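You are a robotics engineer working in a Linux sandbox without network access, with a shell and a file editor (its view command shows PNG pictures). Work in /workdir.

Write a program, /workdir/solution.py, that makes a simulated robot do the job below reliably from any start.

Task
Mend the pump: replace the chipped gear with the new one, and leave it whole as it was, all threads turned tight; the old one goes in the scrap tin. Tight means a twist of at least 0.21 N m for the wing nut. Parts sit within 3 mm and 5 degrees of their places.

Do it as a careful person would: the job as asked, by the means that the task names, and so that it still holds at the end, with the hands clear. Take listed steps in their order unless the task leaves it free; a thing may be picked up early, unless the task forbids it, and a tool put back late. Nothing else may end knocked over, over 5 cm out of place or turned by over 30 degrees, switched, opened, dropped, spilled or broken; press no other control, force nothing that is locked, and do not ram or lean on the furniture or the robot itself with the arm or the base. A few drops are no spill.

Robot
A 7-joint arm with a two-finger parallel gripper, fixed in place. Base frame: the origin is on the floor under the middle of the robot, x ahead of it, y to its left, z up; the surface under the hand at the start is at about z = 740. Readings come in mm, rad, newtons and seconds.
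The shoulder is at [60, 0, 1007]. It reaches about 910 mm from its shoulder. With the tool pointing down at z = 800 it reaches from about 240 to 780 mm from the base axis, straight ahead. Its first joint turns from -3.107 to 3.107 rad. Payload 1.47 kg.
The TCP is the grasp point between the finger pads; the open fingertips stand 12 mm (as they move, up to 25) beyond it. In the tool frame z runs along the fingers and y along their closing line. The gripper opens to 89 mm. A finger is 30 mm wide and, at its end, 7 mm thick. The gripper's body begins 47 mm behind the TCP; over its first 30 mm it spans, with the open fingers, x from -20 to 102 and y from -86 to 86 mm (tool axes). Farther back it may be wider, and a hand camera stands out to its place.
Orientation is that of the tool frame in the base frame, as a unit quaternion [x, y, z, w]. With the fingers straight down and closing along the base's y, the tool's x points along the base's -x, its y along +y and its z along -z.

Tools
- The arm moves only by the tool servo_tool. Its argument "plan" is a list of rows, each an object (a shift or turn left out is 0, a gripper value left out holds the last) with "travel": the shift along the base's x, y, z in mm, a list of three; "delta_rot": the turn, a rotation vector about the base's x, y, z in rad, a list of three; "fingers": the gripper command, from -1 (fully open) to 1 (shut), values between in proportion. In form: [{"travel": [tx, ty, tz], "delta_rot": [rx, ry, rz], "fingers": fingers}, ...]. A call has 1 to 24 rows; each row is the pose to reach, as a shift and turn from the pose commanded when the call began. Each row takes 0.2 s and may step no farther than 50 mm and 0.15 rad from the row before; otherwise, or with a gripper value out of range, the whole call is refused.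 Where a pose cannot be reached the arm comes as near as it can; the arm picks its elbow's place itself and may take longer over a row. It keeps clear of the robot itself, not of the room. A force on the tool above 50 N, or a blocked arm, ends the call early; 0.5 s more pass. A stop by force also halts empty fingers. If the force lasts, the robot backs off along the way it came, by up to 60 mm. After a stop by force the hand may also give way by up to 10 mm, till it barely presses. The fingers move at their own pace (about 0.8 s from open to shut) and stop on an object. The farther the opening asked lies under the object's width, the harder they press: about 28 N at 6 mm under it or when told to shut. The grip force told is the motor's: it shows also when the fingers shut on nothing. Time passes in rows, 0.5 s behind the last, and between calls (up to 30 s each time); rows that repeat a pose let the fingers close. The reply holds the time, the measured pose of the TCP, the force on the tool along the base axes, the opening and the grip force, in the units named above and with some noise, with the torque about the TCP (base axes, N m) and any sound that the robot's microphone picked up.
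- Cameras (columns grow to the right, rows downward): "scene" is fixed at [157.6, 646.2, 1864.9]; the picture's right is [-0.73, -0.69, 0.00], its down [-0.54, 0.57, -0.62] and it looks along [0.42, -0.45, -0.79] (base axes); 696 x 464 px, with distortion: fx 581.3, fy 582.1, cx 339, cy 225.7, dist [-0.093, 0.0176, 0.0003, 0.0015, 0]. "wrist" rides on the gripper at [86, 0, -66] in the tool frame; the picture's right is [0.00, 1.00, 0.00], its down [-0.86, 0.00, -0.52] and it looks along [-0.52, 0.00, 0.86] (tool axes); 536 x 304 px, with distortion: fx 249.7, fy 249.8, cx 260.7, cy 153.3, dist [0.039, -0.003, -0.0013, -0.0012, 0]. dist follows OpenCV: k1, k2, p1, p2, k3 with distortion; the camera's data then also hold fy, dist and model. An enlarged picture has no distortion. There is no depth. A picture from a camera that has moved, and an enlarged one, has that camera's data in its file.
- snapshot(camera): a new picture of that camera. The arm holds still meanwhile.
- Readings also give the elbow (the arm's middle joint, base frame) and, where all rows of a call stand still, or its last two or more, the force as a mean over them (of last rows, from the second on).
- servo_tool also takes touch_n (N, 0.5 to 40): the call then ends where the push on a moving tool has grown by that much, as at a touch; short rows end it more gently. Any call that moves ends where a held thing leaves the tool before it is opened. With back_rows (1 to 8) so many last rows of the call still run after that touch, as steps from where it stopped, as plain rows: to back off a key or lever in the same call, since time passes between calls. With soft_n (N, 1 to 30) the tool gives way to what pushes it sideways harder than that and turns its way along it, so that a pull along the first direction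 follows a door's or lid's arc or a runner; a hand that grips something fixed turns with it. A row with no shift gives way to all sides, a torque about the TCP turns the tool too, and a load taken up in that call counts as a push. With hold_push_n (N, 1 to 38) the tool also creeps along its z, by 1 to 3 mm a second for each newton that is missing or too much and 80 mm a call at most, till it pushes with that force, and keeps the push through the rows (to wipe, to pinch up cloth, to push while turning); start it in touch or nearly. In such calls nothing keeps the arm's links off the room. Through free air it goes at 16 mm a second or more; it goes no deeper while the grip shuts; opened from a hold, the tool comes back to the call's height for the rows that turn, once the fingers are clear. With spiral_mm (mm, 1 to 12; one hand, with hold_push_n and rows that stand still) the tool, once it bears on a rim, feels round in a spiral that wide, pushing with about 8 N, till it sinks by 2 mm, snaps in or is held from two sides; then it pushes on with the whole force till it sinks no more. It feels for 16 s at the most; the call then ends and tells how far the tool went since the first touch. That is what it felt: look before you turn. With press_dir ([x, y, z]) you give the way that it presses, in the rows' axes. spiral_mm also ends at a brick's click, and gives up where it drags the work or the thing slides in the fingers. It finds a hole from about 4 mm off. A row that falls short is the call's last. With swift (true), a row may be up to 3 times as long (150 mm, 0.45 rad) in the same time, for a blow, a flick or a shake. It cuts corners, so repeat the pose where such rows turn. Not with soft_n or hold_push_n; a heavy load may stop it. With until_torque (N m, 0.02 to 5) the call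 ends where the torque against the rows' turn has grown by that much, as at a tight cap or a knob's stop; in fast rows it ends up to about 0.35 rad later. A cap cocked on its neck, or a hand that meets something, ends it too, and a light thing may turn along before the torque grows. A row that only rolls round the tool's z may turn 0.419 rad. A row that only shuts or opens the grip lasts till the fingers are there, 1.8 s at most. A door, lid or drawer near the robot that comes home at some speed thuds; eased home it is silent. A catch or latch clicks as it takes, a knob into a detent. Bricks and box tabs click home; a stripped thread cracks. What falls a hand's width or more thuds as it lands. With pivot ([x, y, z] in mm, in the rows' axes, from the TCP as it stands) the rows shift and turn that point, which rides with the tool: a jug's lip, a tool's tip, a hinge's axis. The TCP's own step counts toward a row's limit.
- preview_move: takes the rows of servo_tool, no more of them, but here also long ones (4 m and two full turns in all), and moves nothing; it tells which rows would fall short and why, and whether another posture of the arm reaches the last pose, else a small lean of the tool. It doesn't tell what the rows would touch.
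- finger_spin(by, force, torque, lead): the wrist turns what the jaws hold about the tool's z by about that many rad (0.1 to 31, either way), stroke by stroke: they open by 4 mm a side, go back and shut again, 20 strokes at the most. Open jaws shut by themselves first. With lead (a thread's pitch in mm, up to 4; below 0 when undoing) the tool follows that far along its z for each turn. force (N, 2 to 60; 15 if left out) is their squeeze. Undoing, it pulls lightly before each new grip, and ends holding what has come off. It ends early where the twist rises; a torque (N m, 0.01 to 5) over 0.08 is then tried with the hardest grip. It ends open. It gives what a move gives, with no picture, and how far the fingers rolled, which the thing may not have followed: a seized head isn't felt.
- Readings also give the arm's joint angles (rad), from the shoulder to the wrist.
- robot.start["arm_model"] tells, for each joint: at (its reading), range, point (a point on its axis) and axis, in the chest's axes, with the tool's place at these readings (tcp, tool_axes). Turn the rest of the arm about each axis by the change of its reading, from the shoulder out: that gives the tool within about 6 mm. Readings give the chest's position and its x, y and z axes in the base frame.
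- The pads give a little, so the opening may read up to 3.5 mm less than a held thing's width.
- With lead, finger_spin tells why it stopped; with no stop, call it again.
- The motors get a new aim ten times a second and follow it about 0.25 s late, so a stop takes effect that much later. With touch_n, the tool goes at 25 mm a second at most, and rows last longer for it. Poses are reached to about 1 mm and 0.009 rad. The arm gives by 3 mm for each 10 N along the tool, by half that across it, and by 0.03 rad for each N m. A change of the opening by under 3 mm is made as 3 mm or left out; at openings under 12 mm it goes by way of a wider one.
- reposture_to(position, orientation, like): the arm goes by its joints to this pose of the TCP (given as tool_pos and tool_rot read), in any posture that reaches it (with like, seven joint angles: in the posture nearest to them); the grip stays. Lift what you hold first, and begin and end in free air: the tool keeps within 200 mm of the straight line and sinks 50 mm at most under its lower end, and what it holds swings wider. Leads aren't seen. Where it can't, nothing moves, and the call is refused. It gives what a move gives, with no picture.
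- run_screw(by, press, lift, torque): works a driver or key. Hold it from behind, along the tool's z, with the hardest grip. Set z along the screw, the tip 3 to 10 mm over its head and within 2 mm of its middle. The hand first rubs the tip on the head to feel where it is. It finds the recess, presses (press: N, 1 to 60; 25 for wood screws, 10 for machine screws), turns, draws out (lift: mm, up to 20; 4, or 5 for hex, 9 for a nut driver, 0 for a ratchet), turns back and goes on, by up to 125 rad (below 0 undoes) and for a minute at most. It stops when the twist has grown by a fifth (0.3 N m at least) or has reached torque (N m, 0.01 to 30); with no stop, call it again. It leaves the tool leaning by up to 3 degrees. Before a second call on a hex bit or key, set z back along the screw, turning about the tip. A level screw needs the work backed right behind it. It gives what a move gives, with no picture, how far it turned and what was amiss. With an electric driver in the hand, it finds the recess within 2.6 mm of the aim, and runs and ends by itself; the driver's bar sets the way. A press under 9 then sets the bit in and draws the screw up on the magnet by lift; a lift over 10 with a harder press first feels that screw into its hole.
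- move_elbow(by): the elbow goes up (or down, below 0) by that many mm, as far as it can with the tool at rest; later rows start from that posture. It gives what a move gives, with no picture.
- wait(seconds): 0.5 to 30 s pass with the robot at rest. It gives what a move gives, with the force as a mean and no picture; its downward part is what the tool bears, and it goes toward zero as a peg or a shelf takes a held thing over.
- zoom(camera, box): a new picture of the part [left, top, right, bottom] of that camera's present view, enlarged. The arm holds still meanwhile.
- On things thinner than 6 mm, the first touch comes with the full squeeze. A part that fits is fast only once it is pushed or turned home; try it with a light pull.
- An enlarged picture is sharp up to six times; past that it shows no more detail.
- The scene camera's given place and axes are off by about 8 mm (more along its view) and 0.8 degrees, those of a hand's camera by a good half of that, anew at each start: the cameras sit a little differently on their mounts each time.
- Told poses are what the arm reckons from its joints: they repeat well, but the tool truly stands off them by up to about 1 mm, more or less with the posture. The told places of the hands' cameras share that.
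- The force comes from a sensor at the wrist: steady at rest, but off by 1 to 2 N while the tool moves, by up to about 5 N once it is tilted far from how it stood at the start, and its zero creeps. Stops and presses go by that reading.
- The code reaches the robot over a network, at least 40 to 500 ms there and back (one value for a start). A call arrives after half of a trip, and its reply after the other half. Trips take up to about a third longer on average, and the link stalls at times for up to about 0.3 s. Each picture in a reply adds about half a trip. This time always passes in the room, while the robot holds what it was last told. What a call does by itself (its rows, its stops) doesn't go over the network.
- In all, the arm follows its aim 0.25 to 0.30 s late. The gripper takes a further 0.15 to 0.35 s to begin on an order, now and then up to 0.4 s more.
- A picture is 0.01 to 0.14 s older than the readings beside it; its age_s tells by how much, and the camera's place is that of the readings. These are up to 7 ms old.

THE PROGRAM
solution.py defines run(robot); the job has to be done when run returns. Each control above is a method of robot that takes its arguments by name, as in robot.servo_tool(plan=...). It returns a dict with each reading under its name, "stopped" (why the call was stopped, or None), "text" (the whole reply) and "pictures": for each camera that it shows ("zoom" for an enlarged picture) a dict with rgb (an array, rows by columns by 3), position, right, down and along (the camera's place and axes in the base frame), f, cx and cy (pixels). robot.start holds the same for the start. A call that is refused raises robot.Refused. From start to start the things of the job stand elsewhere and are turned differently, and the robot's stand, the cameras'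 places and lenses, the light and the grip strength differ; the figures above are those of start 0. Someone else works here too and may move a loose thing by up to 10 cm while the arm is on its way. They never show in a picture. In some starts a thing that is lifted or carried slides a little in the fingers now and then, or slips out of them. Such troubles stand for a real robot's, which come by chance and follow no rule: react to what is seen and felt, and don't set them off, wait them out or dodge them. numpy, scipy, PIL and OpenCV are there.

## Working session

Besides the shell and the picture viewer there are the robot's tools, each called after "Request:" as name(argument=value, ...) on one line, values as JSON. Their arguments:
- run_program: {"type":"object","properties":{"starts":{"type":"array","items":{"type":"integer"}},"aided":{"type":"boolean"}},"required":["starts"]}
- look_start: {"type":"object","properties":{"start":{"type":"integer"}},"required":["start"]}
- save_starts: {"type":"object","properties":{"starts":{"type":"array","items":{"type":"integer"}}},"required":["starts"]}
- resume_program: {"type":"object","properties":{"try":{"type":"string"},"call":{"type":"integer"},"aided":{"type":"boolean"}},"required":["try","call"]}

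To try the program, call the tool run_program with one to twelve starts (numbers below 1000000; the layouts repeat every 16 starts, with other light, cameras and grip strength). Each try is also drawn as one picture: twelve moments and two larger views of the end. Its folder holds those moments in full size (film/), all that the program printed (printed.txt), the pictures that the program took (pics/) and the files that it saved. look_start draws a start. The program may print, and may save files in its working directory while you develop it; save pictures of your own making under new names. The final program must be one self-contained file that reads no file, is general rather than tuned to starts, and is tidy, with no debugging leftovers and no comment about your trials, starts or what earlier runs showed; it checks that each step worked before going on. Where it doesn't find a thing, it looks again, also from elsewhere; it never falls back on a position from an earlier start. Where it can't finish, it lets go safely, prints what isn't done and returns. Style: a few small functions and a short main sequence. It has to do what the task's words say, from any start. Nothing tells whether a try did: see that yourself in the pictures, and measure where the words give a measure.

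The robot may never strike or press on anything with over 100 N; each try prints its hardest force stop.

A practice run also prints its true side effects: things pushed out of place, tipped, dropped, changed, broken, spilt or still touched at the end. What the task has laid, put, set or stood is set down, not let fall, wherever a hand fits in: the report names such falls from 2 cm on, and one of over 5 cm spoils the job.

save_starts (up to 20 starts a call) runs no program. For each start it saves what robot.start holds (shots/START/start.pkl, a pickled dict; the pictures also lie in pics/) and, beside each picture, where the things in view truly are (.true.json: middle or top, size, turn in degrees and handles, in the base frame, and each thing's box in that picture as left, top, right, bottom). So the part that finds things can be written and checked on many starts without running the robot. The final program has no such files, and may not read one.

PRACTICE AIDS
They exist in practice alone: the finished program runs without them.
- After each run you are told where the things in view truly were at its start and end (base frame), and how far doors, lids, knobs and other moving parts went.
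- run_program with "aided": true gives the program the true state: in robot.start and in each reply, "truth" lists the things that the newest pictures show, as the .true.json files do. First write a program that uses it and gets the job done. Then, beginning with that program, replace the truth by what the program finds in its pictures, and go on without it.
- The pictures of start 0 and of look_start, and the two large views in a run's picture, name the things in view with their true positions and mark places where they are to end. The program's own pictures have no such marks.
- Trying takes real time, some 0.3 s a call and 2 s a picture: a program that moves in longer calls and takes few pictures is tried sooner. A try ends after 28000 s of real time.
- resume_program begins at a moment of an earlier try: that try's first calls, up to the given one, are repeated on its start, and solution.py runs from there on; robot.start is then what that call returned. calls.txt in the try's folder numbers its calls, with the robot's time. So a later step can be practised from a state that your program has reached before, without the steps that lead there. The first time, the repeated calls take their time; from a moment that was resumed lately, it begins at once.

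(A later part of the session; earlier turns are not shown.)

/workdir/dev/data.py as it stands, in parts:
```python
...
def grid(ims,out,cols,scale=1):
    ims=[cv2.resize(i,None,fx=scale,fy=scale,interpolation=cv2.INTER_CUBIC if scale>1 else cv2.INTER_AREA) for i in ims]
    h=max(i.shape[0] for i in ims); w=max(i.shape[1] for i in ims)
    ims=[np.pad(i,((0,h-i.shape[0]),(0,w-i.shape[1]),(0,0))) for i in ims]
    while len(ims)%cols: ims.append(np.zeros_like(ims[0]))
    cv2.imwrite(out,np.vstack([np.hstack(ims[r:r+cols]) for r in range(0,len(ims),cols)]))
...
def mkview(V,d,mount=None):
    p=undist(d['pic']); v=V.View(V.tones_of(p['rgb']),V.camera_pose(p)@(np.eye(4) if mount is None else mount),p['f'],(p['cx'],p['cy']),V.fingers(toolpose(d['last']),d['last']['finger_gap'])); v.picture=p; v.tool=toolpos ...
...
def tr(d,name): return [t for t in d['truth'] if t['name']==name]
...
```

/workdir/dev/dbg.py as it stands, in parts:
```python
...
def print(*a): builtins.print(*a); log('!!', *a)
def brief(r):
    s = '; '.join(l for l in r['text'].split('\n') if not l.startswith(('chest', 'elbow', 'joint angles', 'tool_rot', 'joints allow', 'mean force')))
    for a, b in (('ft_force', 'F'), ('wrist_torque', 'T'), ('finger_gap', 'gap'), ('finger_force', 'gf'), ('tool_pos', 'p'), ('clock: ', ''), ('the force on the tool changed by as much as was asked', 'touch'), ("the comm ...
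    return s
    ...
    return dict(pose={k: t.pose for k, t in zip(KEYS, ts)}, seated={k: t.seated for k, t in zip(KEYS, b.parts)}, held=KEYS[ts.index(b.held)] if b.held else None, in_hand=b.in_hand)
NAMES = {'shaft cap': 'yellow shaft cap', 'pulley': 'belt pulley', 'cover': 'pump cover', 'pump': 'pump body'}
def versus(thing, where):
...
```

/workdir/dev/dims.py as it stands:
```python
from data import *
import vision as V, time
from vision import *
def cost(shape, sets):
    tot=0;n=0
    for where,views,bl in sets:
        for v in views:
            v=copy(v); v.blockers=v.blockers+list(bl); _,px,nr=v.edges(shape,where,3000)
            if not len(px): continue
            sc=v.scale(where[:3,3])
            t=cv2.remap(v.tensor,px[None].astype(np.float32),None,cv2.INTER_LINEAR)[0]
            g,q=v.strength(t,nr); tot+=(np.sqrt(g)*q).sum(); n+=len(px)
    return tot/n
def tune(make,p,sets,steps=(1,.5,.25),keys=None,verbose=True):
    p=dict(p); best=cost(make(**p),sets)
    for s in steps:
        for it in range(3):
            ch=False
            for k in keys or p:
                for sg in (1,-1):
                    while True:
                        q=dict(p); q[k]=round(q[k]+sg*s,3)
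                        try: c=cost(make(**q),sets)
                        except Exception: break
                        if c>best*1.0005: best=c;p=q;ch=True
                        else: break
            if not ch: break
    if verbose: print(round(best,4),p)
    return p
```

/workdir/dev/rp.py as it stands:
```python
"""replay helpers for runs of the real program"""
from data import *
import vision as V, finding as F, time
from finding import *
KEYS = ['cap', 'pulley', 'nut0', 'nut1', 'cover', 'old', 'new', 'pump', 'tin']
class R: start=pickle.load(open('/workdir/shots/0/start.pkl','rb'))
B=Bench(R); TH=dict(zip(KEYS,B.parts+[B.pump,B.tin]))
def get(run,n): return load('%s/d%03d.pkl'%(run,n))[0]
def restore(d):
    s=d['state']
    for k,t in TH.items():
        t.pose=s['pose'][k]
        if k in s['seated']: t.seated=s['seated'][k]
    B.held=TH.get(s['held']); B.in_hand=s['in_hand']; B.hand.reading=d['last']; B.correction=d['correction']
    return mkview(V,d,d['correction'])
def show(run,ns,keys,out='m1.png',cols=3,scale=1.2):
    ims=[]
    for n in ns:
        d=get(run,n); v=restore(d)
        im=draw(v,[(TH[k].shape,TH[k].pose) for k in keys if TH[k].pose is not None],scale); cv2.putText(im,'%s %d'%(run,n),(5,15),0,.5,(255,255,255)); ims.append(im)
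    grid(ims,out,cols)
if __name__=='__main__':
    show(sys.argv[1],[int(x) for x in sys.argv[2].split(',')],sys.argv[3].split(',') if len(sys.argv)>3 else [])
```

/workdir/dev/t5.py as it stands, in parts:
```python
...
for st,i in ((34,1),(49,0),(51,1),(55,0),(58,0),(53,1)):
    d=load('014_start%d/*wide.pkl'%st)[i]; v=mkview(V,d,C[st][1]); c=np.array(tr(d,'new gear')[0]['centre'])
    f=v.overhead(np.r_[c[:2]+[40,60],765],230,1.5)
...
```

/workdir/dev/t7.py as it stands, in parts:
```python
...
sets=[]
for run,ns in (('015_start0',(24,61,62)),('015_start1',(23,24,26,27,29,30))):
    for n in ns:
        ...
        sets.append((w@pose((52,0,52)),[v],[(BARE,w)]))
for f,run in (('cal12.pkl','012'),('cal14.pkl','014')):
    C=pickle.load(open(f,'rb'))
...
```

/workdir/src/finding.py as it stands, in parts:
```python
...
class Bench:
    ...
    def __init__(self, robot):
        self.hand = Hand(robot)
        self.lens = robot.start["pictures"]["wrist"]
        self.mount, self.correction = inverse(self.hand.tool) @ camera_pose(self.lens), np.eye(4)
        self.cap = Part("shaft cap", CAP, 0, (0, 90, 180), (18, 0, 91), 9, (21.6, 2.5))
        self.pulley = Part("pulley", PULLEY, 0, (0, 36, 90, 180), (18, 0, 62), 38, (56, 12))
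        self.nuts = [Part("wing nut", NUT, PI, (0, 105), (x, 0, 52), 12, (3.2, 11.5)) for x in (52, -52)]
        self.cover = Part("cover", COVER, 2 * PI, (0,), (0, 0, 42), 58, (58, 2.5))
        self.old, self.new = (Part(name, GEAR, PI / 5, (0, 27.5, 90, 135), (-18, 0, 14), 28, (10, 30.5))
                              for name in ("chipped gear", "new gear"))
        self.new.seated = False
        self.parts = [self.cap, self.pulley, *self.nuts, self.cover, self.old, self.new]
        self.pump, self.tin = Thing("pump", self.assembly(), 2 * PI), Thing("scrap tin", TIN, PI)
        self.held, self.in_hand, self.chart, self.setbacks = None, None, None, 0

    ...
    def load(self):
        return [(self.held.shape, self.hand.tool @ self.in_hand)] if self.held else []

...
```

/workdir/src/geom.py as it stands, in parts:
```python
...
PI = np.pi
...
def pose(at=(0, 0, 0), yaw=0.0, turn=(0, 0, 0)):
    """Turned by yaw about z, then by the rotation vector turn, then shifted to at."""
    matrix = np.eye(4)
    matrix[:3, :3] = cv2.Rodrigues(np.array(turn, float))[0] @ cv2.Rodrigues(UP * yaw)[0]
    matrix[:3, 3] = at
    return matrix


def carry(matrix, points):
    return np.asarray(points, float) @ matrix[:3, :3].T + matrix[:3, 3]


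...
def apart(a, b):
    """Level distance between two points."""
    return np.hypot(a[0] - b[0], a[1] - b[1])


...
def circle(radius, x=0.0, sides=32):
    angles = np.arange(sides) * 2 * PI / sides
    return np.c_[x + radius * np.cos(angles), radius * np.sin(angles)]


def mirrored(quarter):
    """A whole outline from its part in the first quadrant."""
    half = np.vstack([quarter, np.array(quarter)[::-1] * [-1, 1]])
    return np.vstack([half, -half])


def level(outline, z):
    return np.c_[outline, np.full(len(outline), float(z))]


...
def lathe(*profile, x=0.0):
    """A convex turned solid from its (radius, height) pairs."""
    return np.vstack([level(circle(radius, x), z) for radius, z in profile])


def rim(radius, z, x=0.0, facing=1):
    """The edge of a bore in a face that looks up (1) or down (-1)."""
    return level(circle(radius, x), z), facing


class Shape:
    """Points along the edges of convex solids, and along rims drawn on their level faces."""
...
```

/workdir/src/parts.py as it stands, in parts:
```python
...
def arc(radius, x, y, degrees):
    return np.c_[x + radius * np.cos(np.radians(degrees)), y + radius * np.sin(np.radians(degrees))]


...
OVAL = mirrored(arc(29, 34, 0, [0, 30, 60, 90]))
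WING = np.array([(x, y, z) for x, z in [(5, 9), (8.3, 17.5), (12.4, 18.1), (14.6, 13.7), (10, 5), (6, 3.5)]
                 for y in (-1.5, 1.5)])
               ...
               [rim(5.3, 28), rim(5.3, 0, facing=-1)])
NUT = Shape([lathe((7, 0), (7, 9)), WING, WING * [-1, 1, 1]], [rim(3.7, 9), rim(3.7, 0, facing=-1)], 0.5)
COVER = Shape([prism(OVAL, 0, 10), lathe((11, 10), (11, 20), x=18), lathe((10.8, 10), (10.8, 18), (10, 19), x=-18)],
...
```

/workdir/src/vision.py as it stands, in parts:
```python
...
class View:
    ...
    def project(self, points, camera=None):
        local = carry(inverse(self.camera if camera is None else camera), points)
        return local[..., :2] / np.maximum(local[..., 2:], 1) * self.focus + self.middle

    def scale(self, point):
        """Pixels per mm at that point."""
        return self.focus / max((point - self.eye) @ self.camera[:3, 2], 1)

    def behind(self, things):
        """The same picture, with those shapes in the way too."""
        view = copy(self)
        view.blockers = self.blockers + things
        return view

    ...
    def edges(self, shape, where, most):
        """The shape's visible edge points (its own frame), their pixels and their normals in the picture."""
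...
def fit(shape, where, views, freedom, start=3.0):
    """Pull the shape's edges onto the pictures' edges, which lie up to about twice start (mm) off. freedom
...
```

View /workdir/dev/m1.png

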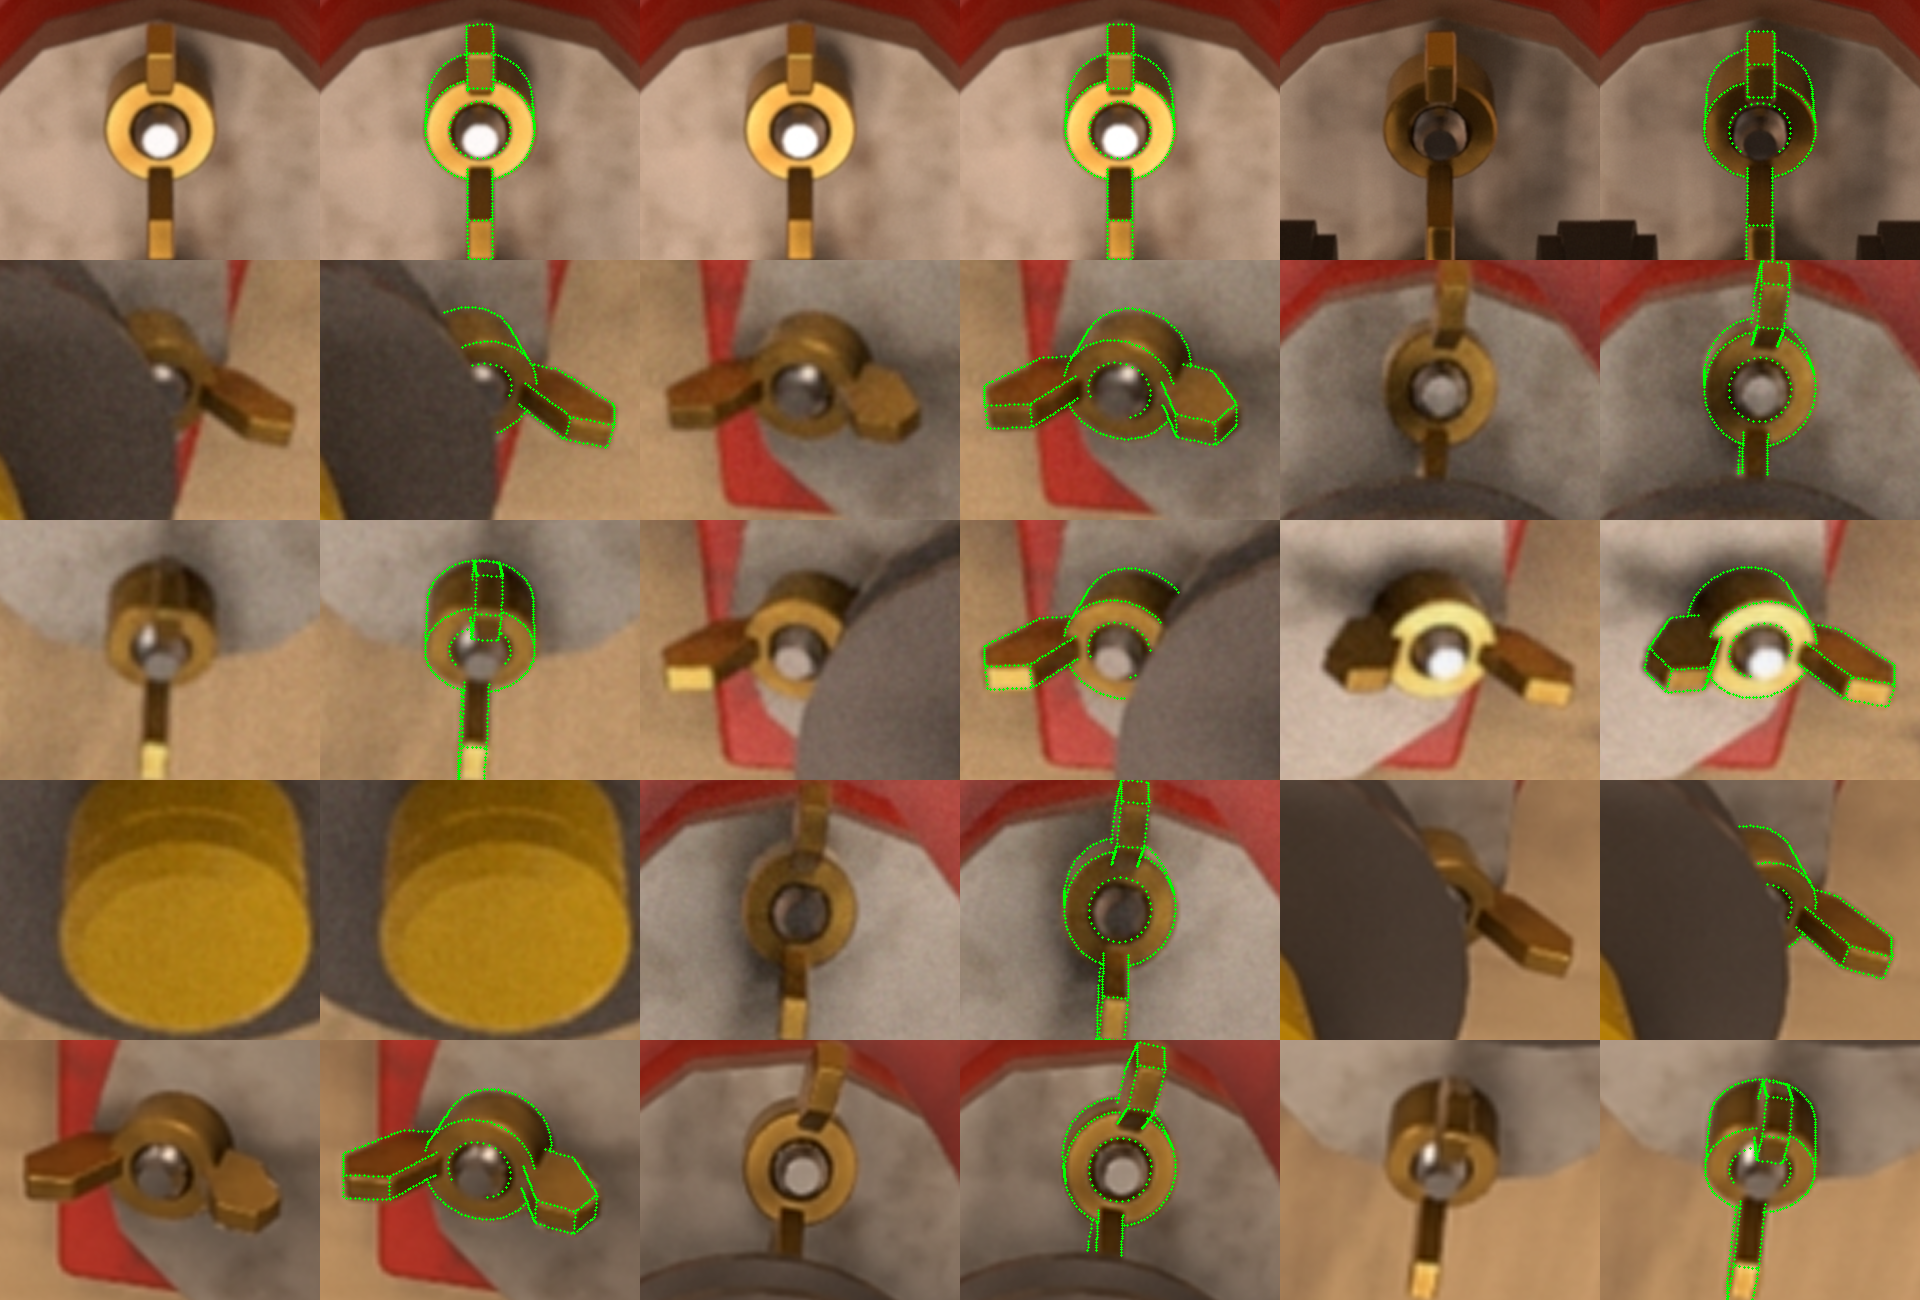

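```bash
cd /workdir/dev && export PYTHONDONTWRITEBYTECODE=1 && python - <<'E'
import re
s=open('/workdir/src/parts.py').read()
s=s.replace("[(5, 9), (8.3, 17.5), (12.4, 18.1), (14.6, 13.7), (10, 5), (6, 3.5)]","[(5, 9), (8.3, 17), (13, 18), (14.6, 13.2), (10.3, 5), (5.4, 3.5)]")
s=s.replace("NUT = Shape([lathe((7, 0), (7, 9)), WING, WING * [-1, 1, 1]], [rim(3.7, 9), rim(3.7, 0, facing=-1)], 0.5)","NUT = Shape([lathe((6.6, 0), (6.6, 9.1)), WING, WING * [-1, 1, 1]], [rim(3.6, 9.1), rim(3.6, 0, facing=-1)], 0.5)")
open('/workdir/src/parts.py','w').write(s)
E
cat > t8.py <<'E'
from rp import *
from dims import tune, cost
def crops(S,sets,z,ppm,size=(320,260)):
    ims=[]
    for w,vs,bl in sets:
        v=vs[0]; c=v.project(carry(w,(0,0,z))); s=v.scale(w[:3,3]); k=ppm/s
        M=np.array([[k,0,size[0]/2-k*c[0]],[0,k,size[1]/2-k*c[1]]]); im=cv2.warpAffine(v.picture['rgb'][...,::-1].copy(),M,size,flags=cv2.INTER_CUBIC); im2=im.copy()
        for u in v.behind(list(bl)).edges(S,w,2000)[1]@M[:,:2].T+M[:,2]: cv2.circle(im2,(int(u[0]),int(u[1])),1,(0,255,0),-1)
        ims+=[im,im2]
    return ims
def alternate(make,p,sets,steps,free=[2,2,0,0,0,.05]):
    for it in range(2):
        S=make(**p); sets=[(fit(S,w,[v.behind(list(bl)) for v in vs],free,1.5)[0],vs,bl) for w,vs,bl in sets]
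        p=tune(make,p,sets,steps)
    return make(**p),sets
if __name__=='__main__':
    sets=[]; C=pickle.load(open('cal12.pkl','rb'))
    for st in list(C)[:6]:
        d=load('012_start%d/d08_parked.pkl'%st)[0]; c=tr(d,'yellow shaft cap')[0]['centre']
        sets.append((pose(np.array(c)-[0,0,8]),[mkview(V,d,C[st][1])],[]))
    for run in ('015_start0','015_start1'):
        for n in range(13,19):
            d=get(run,n); v=restore(d)
            if B.held is None and B.cap.seated and v.focus>500 and apart(d['last']['tool_pos'],B.cap.middle)<5: w=B.cap.pose.copy(); w[2,3]=842.6; sets.append((w,[v],[]))
    print(len(sets))
    def make(r,r0,h0,h1,r1,h): return Shape([lathe((r0,0),(r,h0),(r,h1),(r1,h))],[],.5)
    S,sets=alternate(make,dict(r=10.8,r0=10.5,h0=.6,h1=14.5,r1=9,h=16),sets,(.5,.2,.1),[2,2,0,0,0,0])
    ims=crops(S,sets[3:],8,8)
    sets=[]; C=pickle.load(open('cal14.pkl','rb'))
    for st in list(C):
        for d in load('014_start%d/*wide.pkl'%st)[:1]:
            t=tr(d,'scrap tin')
            if t: sets.append((pose(np.array(t[0]['centre'])-[0,0,15],np.radians(t[0]['yaw'])),[mkview(V,d,C[st][1])],[]))
    for run,n in (('015_start0',12),):
        d=get(run,n); v=restore(d); sets+=[(pose((690,-70,752),PI/2),[v],[])]*3
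    def make(a,b,r,a0,b0,h,t):
        ring=lambda a,b,r: mirrored(arc(r,a-r,b-r,[0,22,45,68,90]))
        return Shape([np.vstack([level(ring(a0,b0,r),0),level(ring(a,b,r),h)])],[(level(ring(a-t,b-t,r-t),h),1)],2)
    S,sets=alternate(make,dict(a=65,b=50,r=12,a0=64,b0=49,h=30,t=3),sets,(2,1,.5))
    ims+=crops(S,sets[-6:-2],15,2)
    grid(ims,'m1.png',6)
E
time python t8.py
```

```text
10
0.446 {'r': 10.9, 'r0': 10.5, 'h0': 0.6, 'h1': 14.6, 'r1': 9, 'h': 16}
0.4488 {'r': 10.9, 'r0': 10.5, 'h0': 0.9, 'h1': 14.6, 'r1': 9, 'h': 16}
0.2426 {'a': 62.5, 'b': 49.5, 'r': 11.5, 'a0': 64, 'b0': 48.5, 'h': 29.5, 't': 0.0}
0.2478 {'a': 62.5, 'b': 49.5, 'r': 11.5, 'a0': 64, 'b0': 48.5, 'h': 29.5, 't': 0.0}
real	0m10.815s
user	0m10.774s
sys	0m0.134s
```

View /workdir/dev/m1.png

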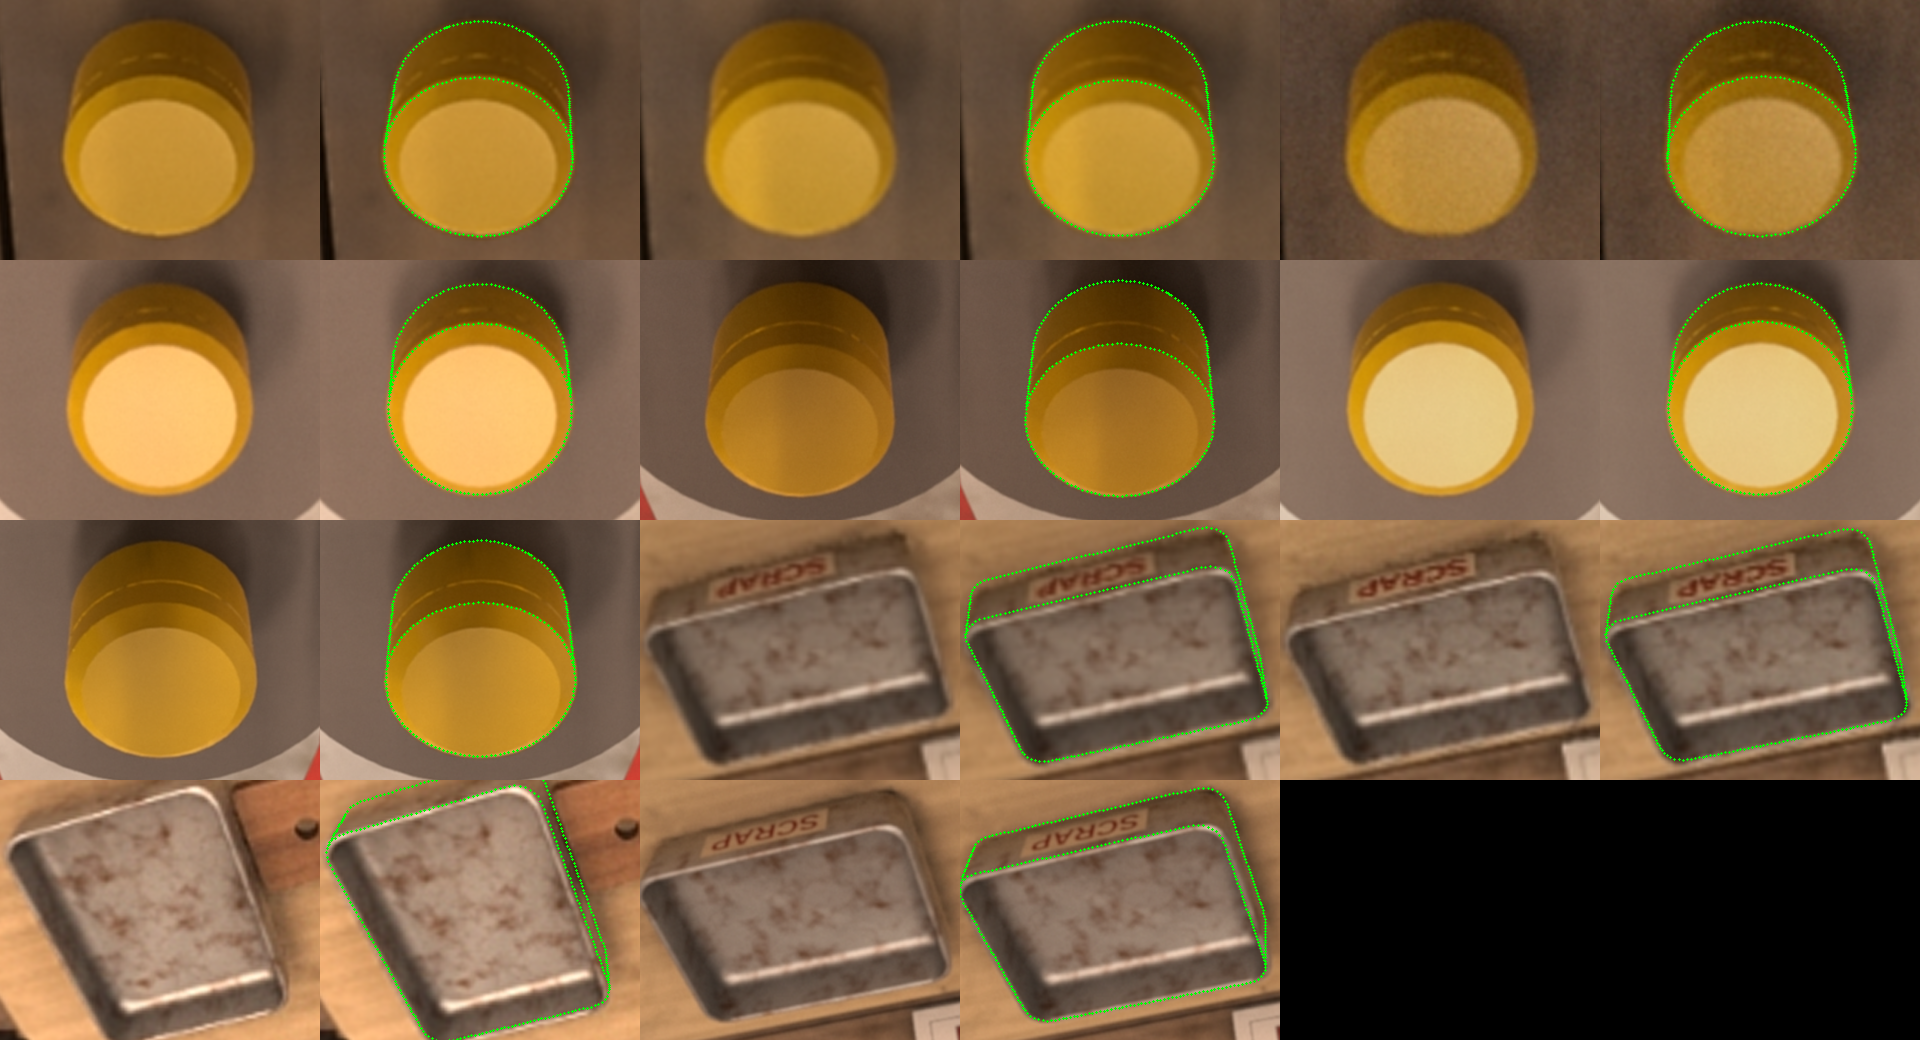

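```bash
cd /workdir; ls; ls dev runs src; wc -l src/*.py; cat src/geom.py src/parts.py
```

```text
dev
pics
runs
shots
solution.py
src
start0
dev:
aid.py
aided.py
aided_lib.py
all_scene.png
all_wrist.png
base.py
build.py
cal12.pkl
cal12.py
cal14.pkl
cal14.py
data.py
dbg.py
dims.py
m1.png
m2.png
mk.sh
mont.py
p1.py
p2.py
rp.py
show.sh
t1.py
t2.py
t3.py
t4.py
t5.py
t6.py
t7.py
t8.py

runs:
002_start1
003_start1
004_start1
006_start1
007_start1
008_start1
009_start1
010_start1
011_start0
012_start33
012_start34
012_start36
012_start38
012_start39
012_start40
012_start43
012_start44
012_start45
012_start46
012_start47
012_start48
013_start0
014_start34
014_start49
014_start50
014_start51
014_start52
014_start53
014_start54
014_start55
014_start56
014_start57
014_start58
014_start59
015_start0
015_start1

src:
finding.py
geom.py
hand.py
job.py
parts.py
skills.py
vision.py
  182 src/finding.py
  149 src/geom.py
  128 src/hand.py
  118 src/job.py
   58 src/parts.py
  237 src/skills.py
  196 src/vision.py
 1068 total
from copy import copy
from itertools import product

import cv2
import numpy as np
from scipy.spatial import ConvexHull, KDTree
from scipy.spatial.transform import Rotation

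PI = np.pi
UP = np.array([0.0, 0.0, 1.0])
FLIP = np.diag([-1.0, 1.0, -1.0, 1.0])      # the tool with its fingers down and its camera towards the robot
inverse = np.linalg.inv


# ---------------------------------------------------------------- poses (4 x 4 matrices, mm and rad)

def pose(at=(0, 0, 0), yaw=0.0, turn=(0, 0, 0)):
    """Turned by yaw about z, then by the rotation vector turn, then shifted to at."""
    matrix = np.eye(4)
    matrix[:3, :3] = cv2.Rodrigues(np.array(turn, float))[0] @ cv2.Rodrigues(UP * yaw)[0]
    matrix[:3, 3] = at
    return matrix


def carry(matrix, points):
    return np.asarray(points, float) @ matrix[:3, :3].T + matrix[:3, 3]


def nudged(matrix, change):
    """The pose shifted by change[:3] and turned about its own origin by change[3:]."""
    result = pose(matrix[:3, 3] + change[:3], turn=change[3:])
    result[:3, :3] = result[:3, :3] @ matrix[:3, :3]
    return result


def yaw_of(matrix):
    return np.arctan2(matrix[1, 0] - matrix[0, 1], matrix[0, 0] + matrix[1, 1])


def tilt_of(matrix):
    return np.arccos(np.clip(matrix[2, 2], -1, 1))


def wrap(angle, period=2 * PI):
    return (angle + period / 2) % period - period / 2


def unit(vector):
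    return vector / (np.linalg.norm(vector, axis=-1, keepdims=True) + 1e-12)


def apart(a, b):
    """Level distance between two points."""
    return np.hypot(a[0] - b[0], a[1] - b[1])


# ---------------------------------------------------------------- shapes

def circle(radius, x=0.0, sides=32):
    angles = np.arange(sides) * 2 * PI / sides
    return np.c_[x + radius * np.cos(angles), radius * np.sin(angles)]


def mirrored(quarter):
    """A whole outline from its part in the first quadrant."""
    half = np.vstack([quarter, np.array(quarter)[::-1] * [-1, 1]])
    return np.vstack([half, -half])


def level(outline, z):
    return np.c_[outline, np.full(len(outline), float(z))]


def prism(outline, low, high):
    return np.vstack([level(outline, low), level(outline, high)])


def lathe(*profile, x=0.0):
    """A convex turned solid from its (radius, height) pairs."""
    return np.vstack([level(circle(radius, x), z) for radius, z in profile])


def rim(radius, z, x=0.0, facing=1):
    """The edge of a bore in a face that looks up (1) or down (-1)."""
    return level(circle(radius, x), z), facing


class Shape:
    """Points along the edges of convex solids, and along rims drawn on their level faces."""

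    def __init__(self, solids, rims=(), spacing=1.0):
        self.solids, self.rims, self.planes, edges = list(solids), list(rims), [], []
        for corners in self.solids:
            hull = ConvexHull(corners)
            self.planes.append(np.unique(hull.equations.round(5), axis=0))
            for face, neighbours in enumerate(hull.neighbors):
                for k, other in enumerate(neighbours):
                    normals = hull.equations[[face, other], :3]
                    if other > face and normals[0] @ normals[1] < 0.9999:
                        edges.append((*corners[np.delete(hull.simplices[face], k)], *normals))
        for ring, facing in self.rims:
            edges += [(a, b, UP * facing, UP * facing) for a, b in zip(ring, np.roll(ring, 1, axis=0))]
        samples = []
        for a, b, left, right in edges:
            count = max(1, round(np.linalg.norm(b - a) / spacing))
            samples += [(a + (b - a) * (i + 0.5) / count, unit(b - a), left, right) for i in range(count)]
        self.points, self.tangents, self.left, self.right = np.array(samples).transpose(1, 0, 2)
        bend = (self.left * self.right).sum(1)
        self.sharp = (bend < 0.8) | (bend > 0.99995)
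        self.corners = np.vstack(self.solids)
        self.centre = (self.corners.min(0) + self.corners.max(0)) / 2
        self.radius = np.linalg.norm(self.corners - self.centre, axis=1).max()

    def middle(self, where):
        return carry(where, self.centre)

    def lowest(self, where):
        return carry(where, self.corners)[:, 2].min()

    def resting(self, tilt, yaw):
        """The pose in which it lies on the plane z = 0, with its middle over the origin."""
        turned = pose(yaw=yaw) @ pose(turn=(tilt, 0, 0))
        return pose(np.r_[-self.middle(turned)[:2], -self.lowest(turned)]) @ turned

    def hides(self, points, eye):
        """Which of the points lie behind this shape as seen from the eye, all in its own frame."""
        hidden = np.zeros(len(points), bool)
        for planes in self.planes:
            start = points @ planes[:, :3].T + planes[:, 3] + 0.12
            rate = planes[:, :3] @ eye + planes[:, 3] + 0.12 - start
            meet = -start / np.where(rate == 0, 1e-9, rate)
            hidden |= np.where(rate < 0, meet, 0).max(1) < np.where(rate < 0, 1, meet).min(1)
        return hidden

    def outline(self, eye, most):
        """The edge points that show from the eye, with their tangents."""
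        sight = unit(eye - self.points)
        left, right = (sight * self.left).sum(1), (sight * self.right).sum(1)
        drawn = np.flatnonzero(np.where(self.sharp, np.maximum(left, right) > 0, left * right < 0))
        drawn = drawn[np.linspace(0, len(drawn) - 1, min(most, len(drawn))).astype(int)]
        drawn = drawn[~self.hides(self.points[drawn], eye)]
        return self.points[drawn], self.tangents[drawn]


def joined(*placed, spacing=1.0):
    """One shape from (shape, pose) pairs."""
    solids = [carry(where, solid) for shape, where in placed for solid in shape.solids]
    rims = [(carry(where, ring), facing) for shape, where in placed for ring, facing in shape.rims]
    return Shape(solids, rims, spacing)
from geom import *


# ---------------------------------------------------------------- the things of the job (origin at the foot)

def arc(radius, x, y, degrees):
    return np.c_[x + radius * np.cos(np.radians(degrees)), y + radius * np.sin(np.radians(degrees))]


def teeth(low):
    flank = np.array([(12.5, 1.8), (16.5, 2.3), (18.5, 1.8), (20.8, 0.5)])
    tooth = prism(np.vstack([flank, flank * [1, -1]]), low, 28)
    return [lathe((13, low), (13, 28))] + [carry(pose(yaw=k * PI / 5), tooth) for k in range(10)]


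OVAL = mirrored(arc(29, 34, 0, [0, 30, 60, 90]))
WING = np.array([(x, y, z) for x, z in [(5, 9), (8.3, 17), (13, 18), (14.6, 13.2), (10.3, 5), (5.4, 3.5)]
                 for y in (-1.5, 1.5)])
CAP = Shape([lathe((10.8, 0), (10.8, 14.5), (9, 16))], [rim(5.3, 0, facing=-1)], 0.5)
PULLEY = Shape([lathe((11, 0), (11, 13)), lathe((28, 13), (28, 14), (20, 20)), lathe((20, 20), (28, 26), (28, 28))],
               [rim(5.3, 28), rim(5.3, 0, facing=-1)])
NUT = Shape([lathe((6.6, 0), (6.6, 9.1)), WING, WING * [-1, 1, 1]], [rim(3.6, 9.1), rim(3.6, 0, facing=-1)], 0.5)
COVER = Shape([prism(OVAL, 0, 10), lathe((11, 10), (11, 20), x=18), lathe((10.8, 10), (10.8, 18), (10, 19), x=-18)],
              [rim(5.5, 20, 18), rim(4, 10, 52), rim(4, 10, -52)])
GEAR = Shape([*teeth(8), lathe((3.8, 0), (5, 1.2), (5, 42.8), (3.8, 44))])
DRIVE = Shape(teeth(26))
BODY = Shape([prism(mirrored([(79.7, 49.7)]), 0.5, 9.5), prism(OVAL, 10, 42), lathe((5, 42), (5, 98.5), (3.5, 100), x=18),
              lathe((3, 42), (3, 63), (2, 64), x=52), lathe((3, 42), (3, 63), (2, 64), x=-52)], spacing=1.5)
TIN = Shape([prism(mirrored(arc(12, 53, 38, [0, 22, 45, 68, 90])), 0, 30)], spacing=2)
FINGER = Shape([prism(mirrored([(15, 3.5)]) + [0, 3.5], -45, 0), prism(mirrored([(15, 7)]) + [0, 7], -60, -13)], spacing=9)


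def reach(gap):
    """How far the fingertips stand beyond the TCP at that opening."""
    return np.interp(gap, [0, 8, 14, 22, 30, 40, 56, 70, 89], [24.6, 25.1, 25.5, 25.5, 25.1, 24.3, 21.9, 19, 12.3])


class Thing:
    """period: the turn after which it looks the same (0 if round); tilts: those it can rest at, in degrees."""

    def __init__(self, name, shape, period, tilts=(0,)):
        self.name, self.shape, self.period, self.pose = name, shape, period, None
        self.rests = [shape.resting(np.radians(tilt), yaw) for tilt in tilts
                      for yaw in np.arange(0, 2 * PI if tilt % 180 else period + 0.01, PI / 20)]

    @property
    def middle(self):
        return self.shape.middle(self.pose)


class Part(Thing):
    """seat: its place on the pump; slide: how far it must rise from there to be free; grip: the opening and
    the fingertips' height over its foot when held from above."""

    def __init__(self, name, shape, period, tilts, seat, slide, grip):
        super().__init__(name, shape, period, tilts)
        self.seat, self.slide, self.seated = pose(seat), slide, True
        self.width, self.tips = grip
```

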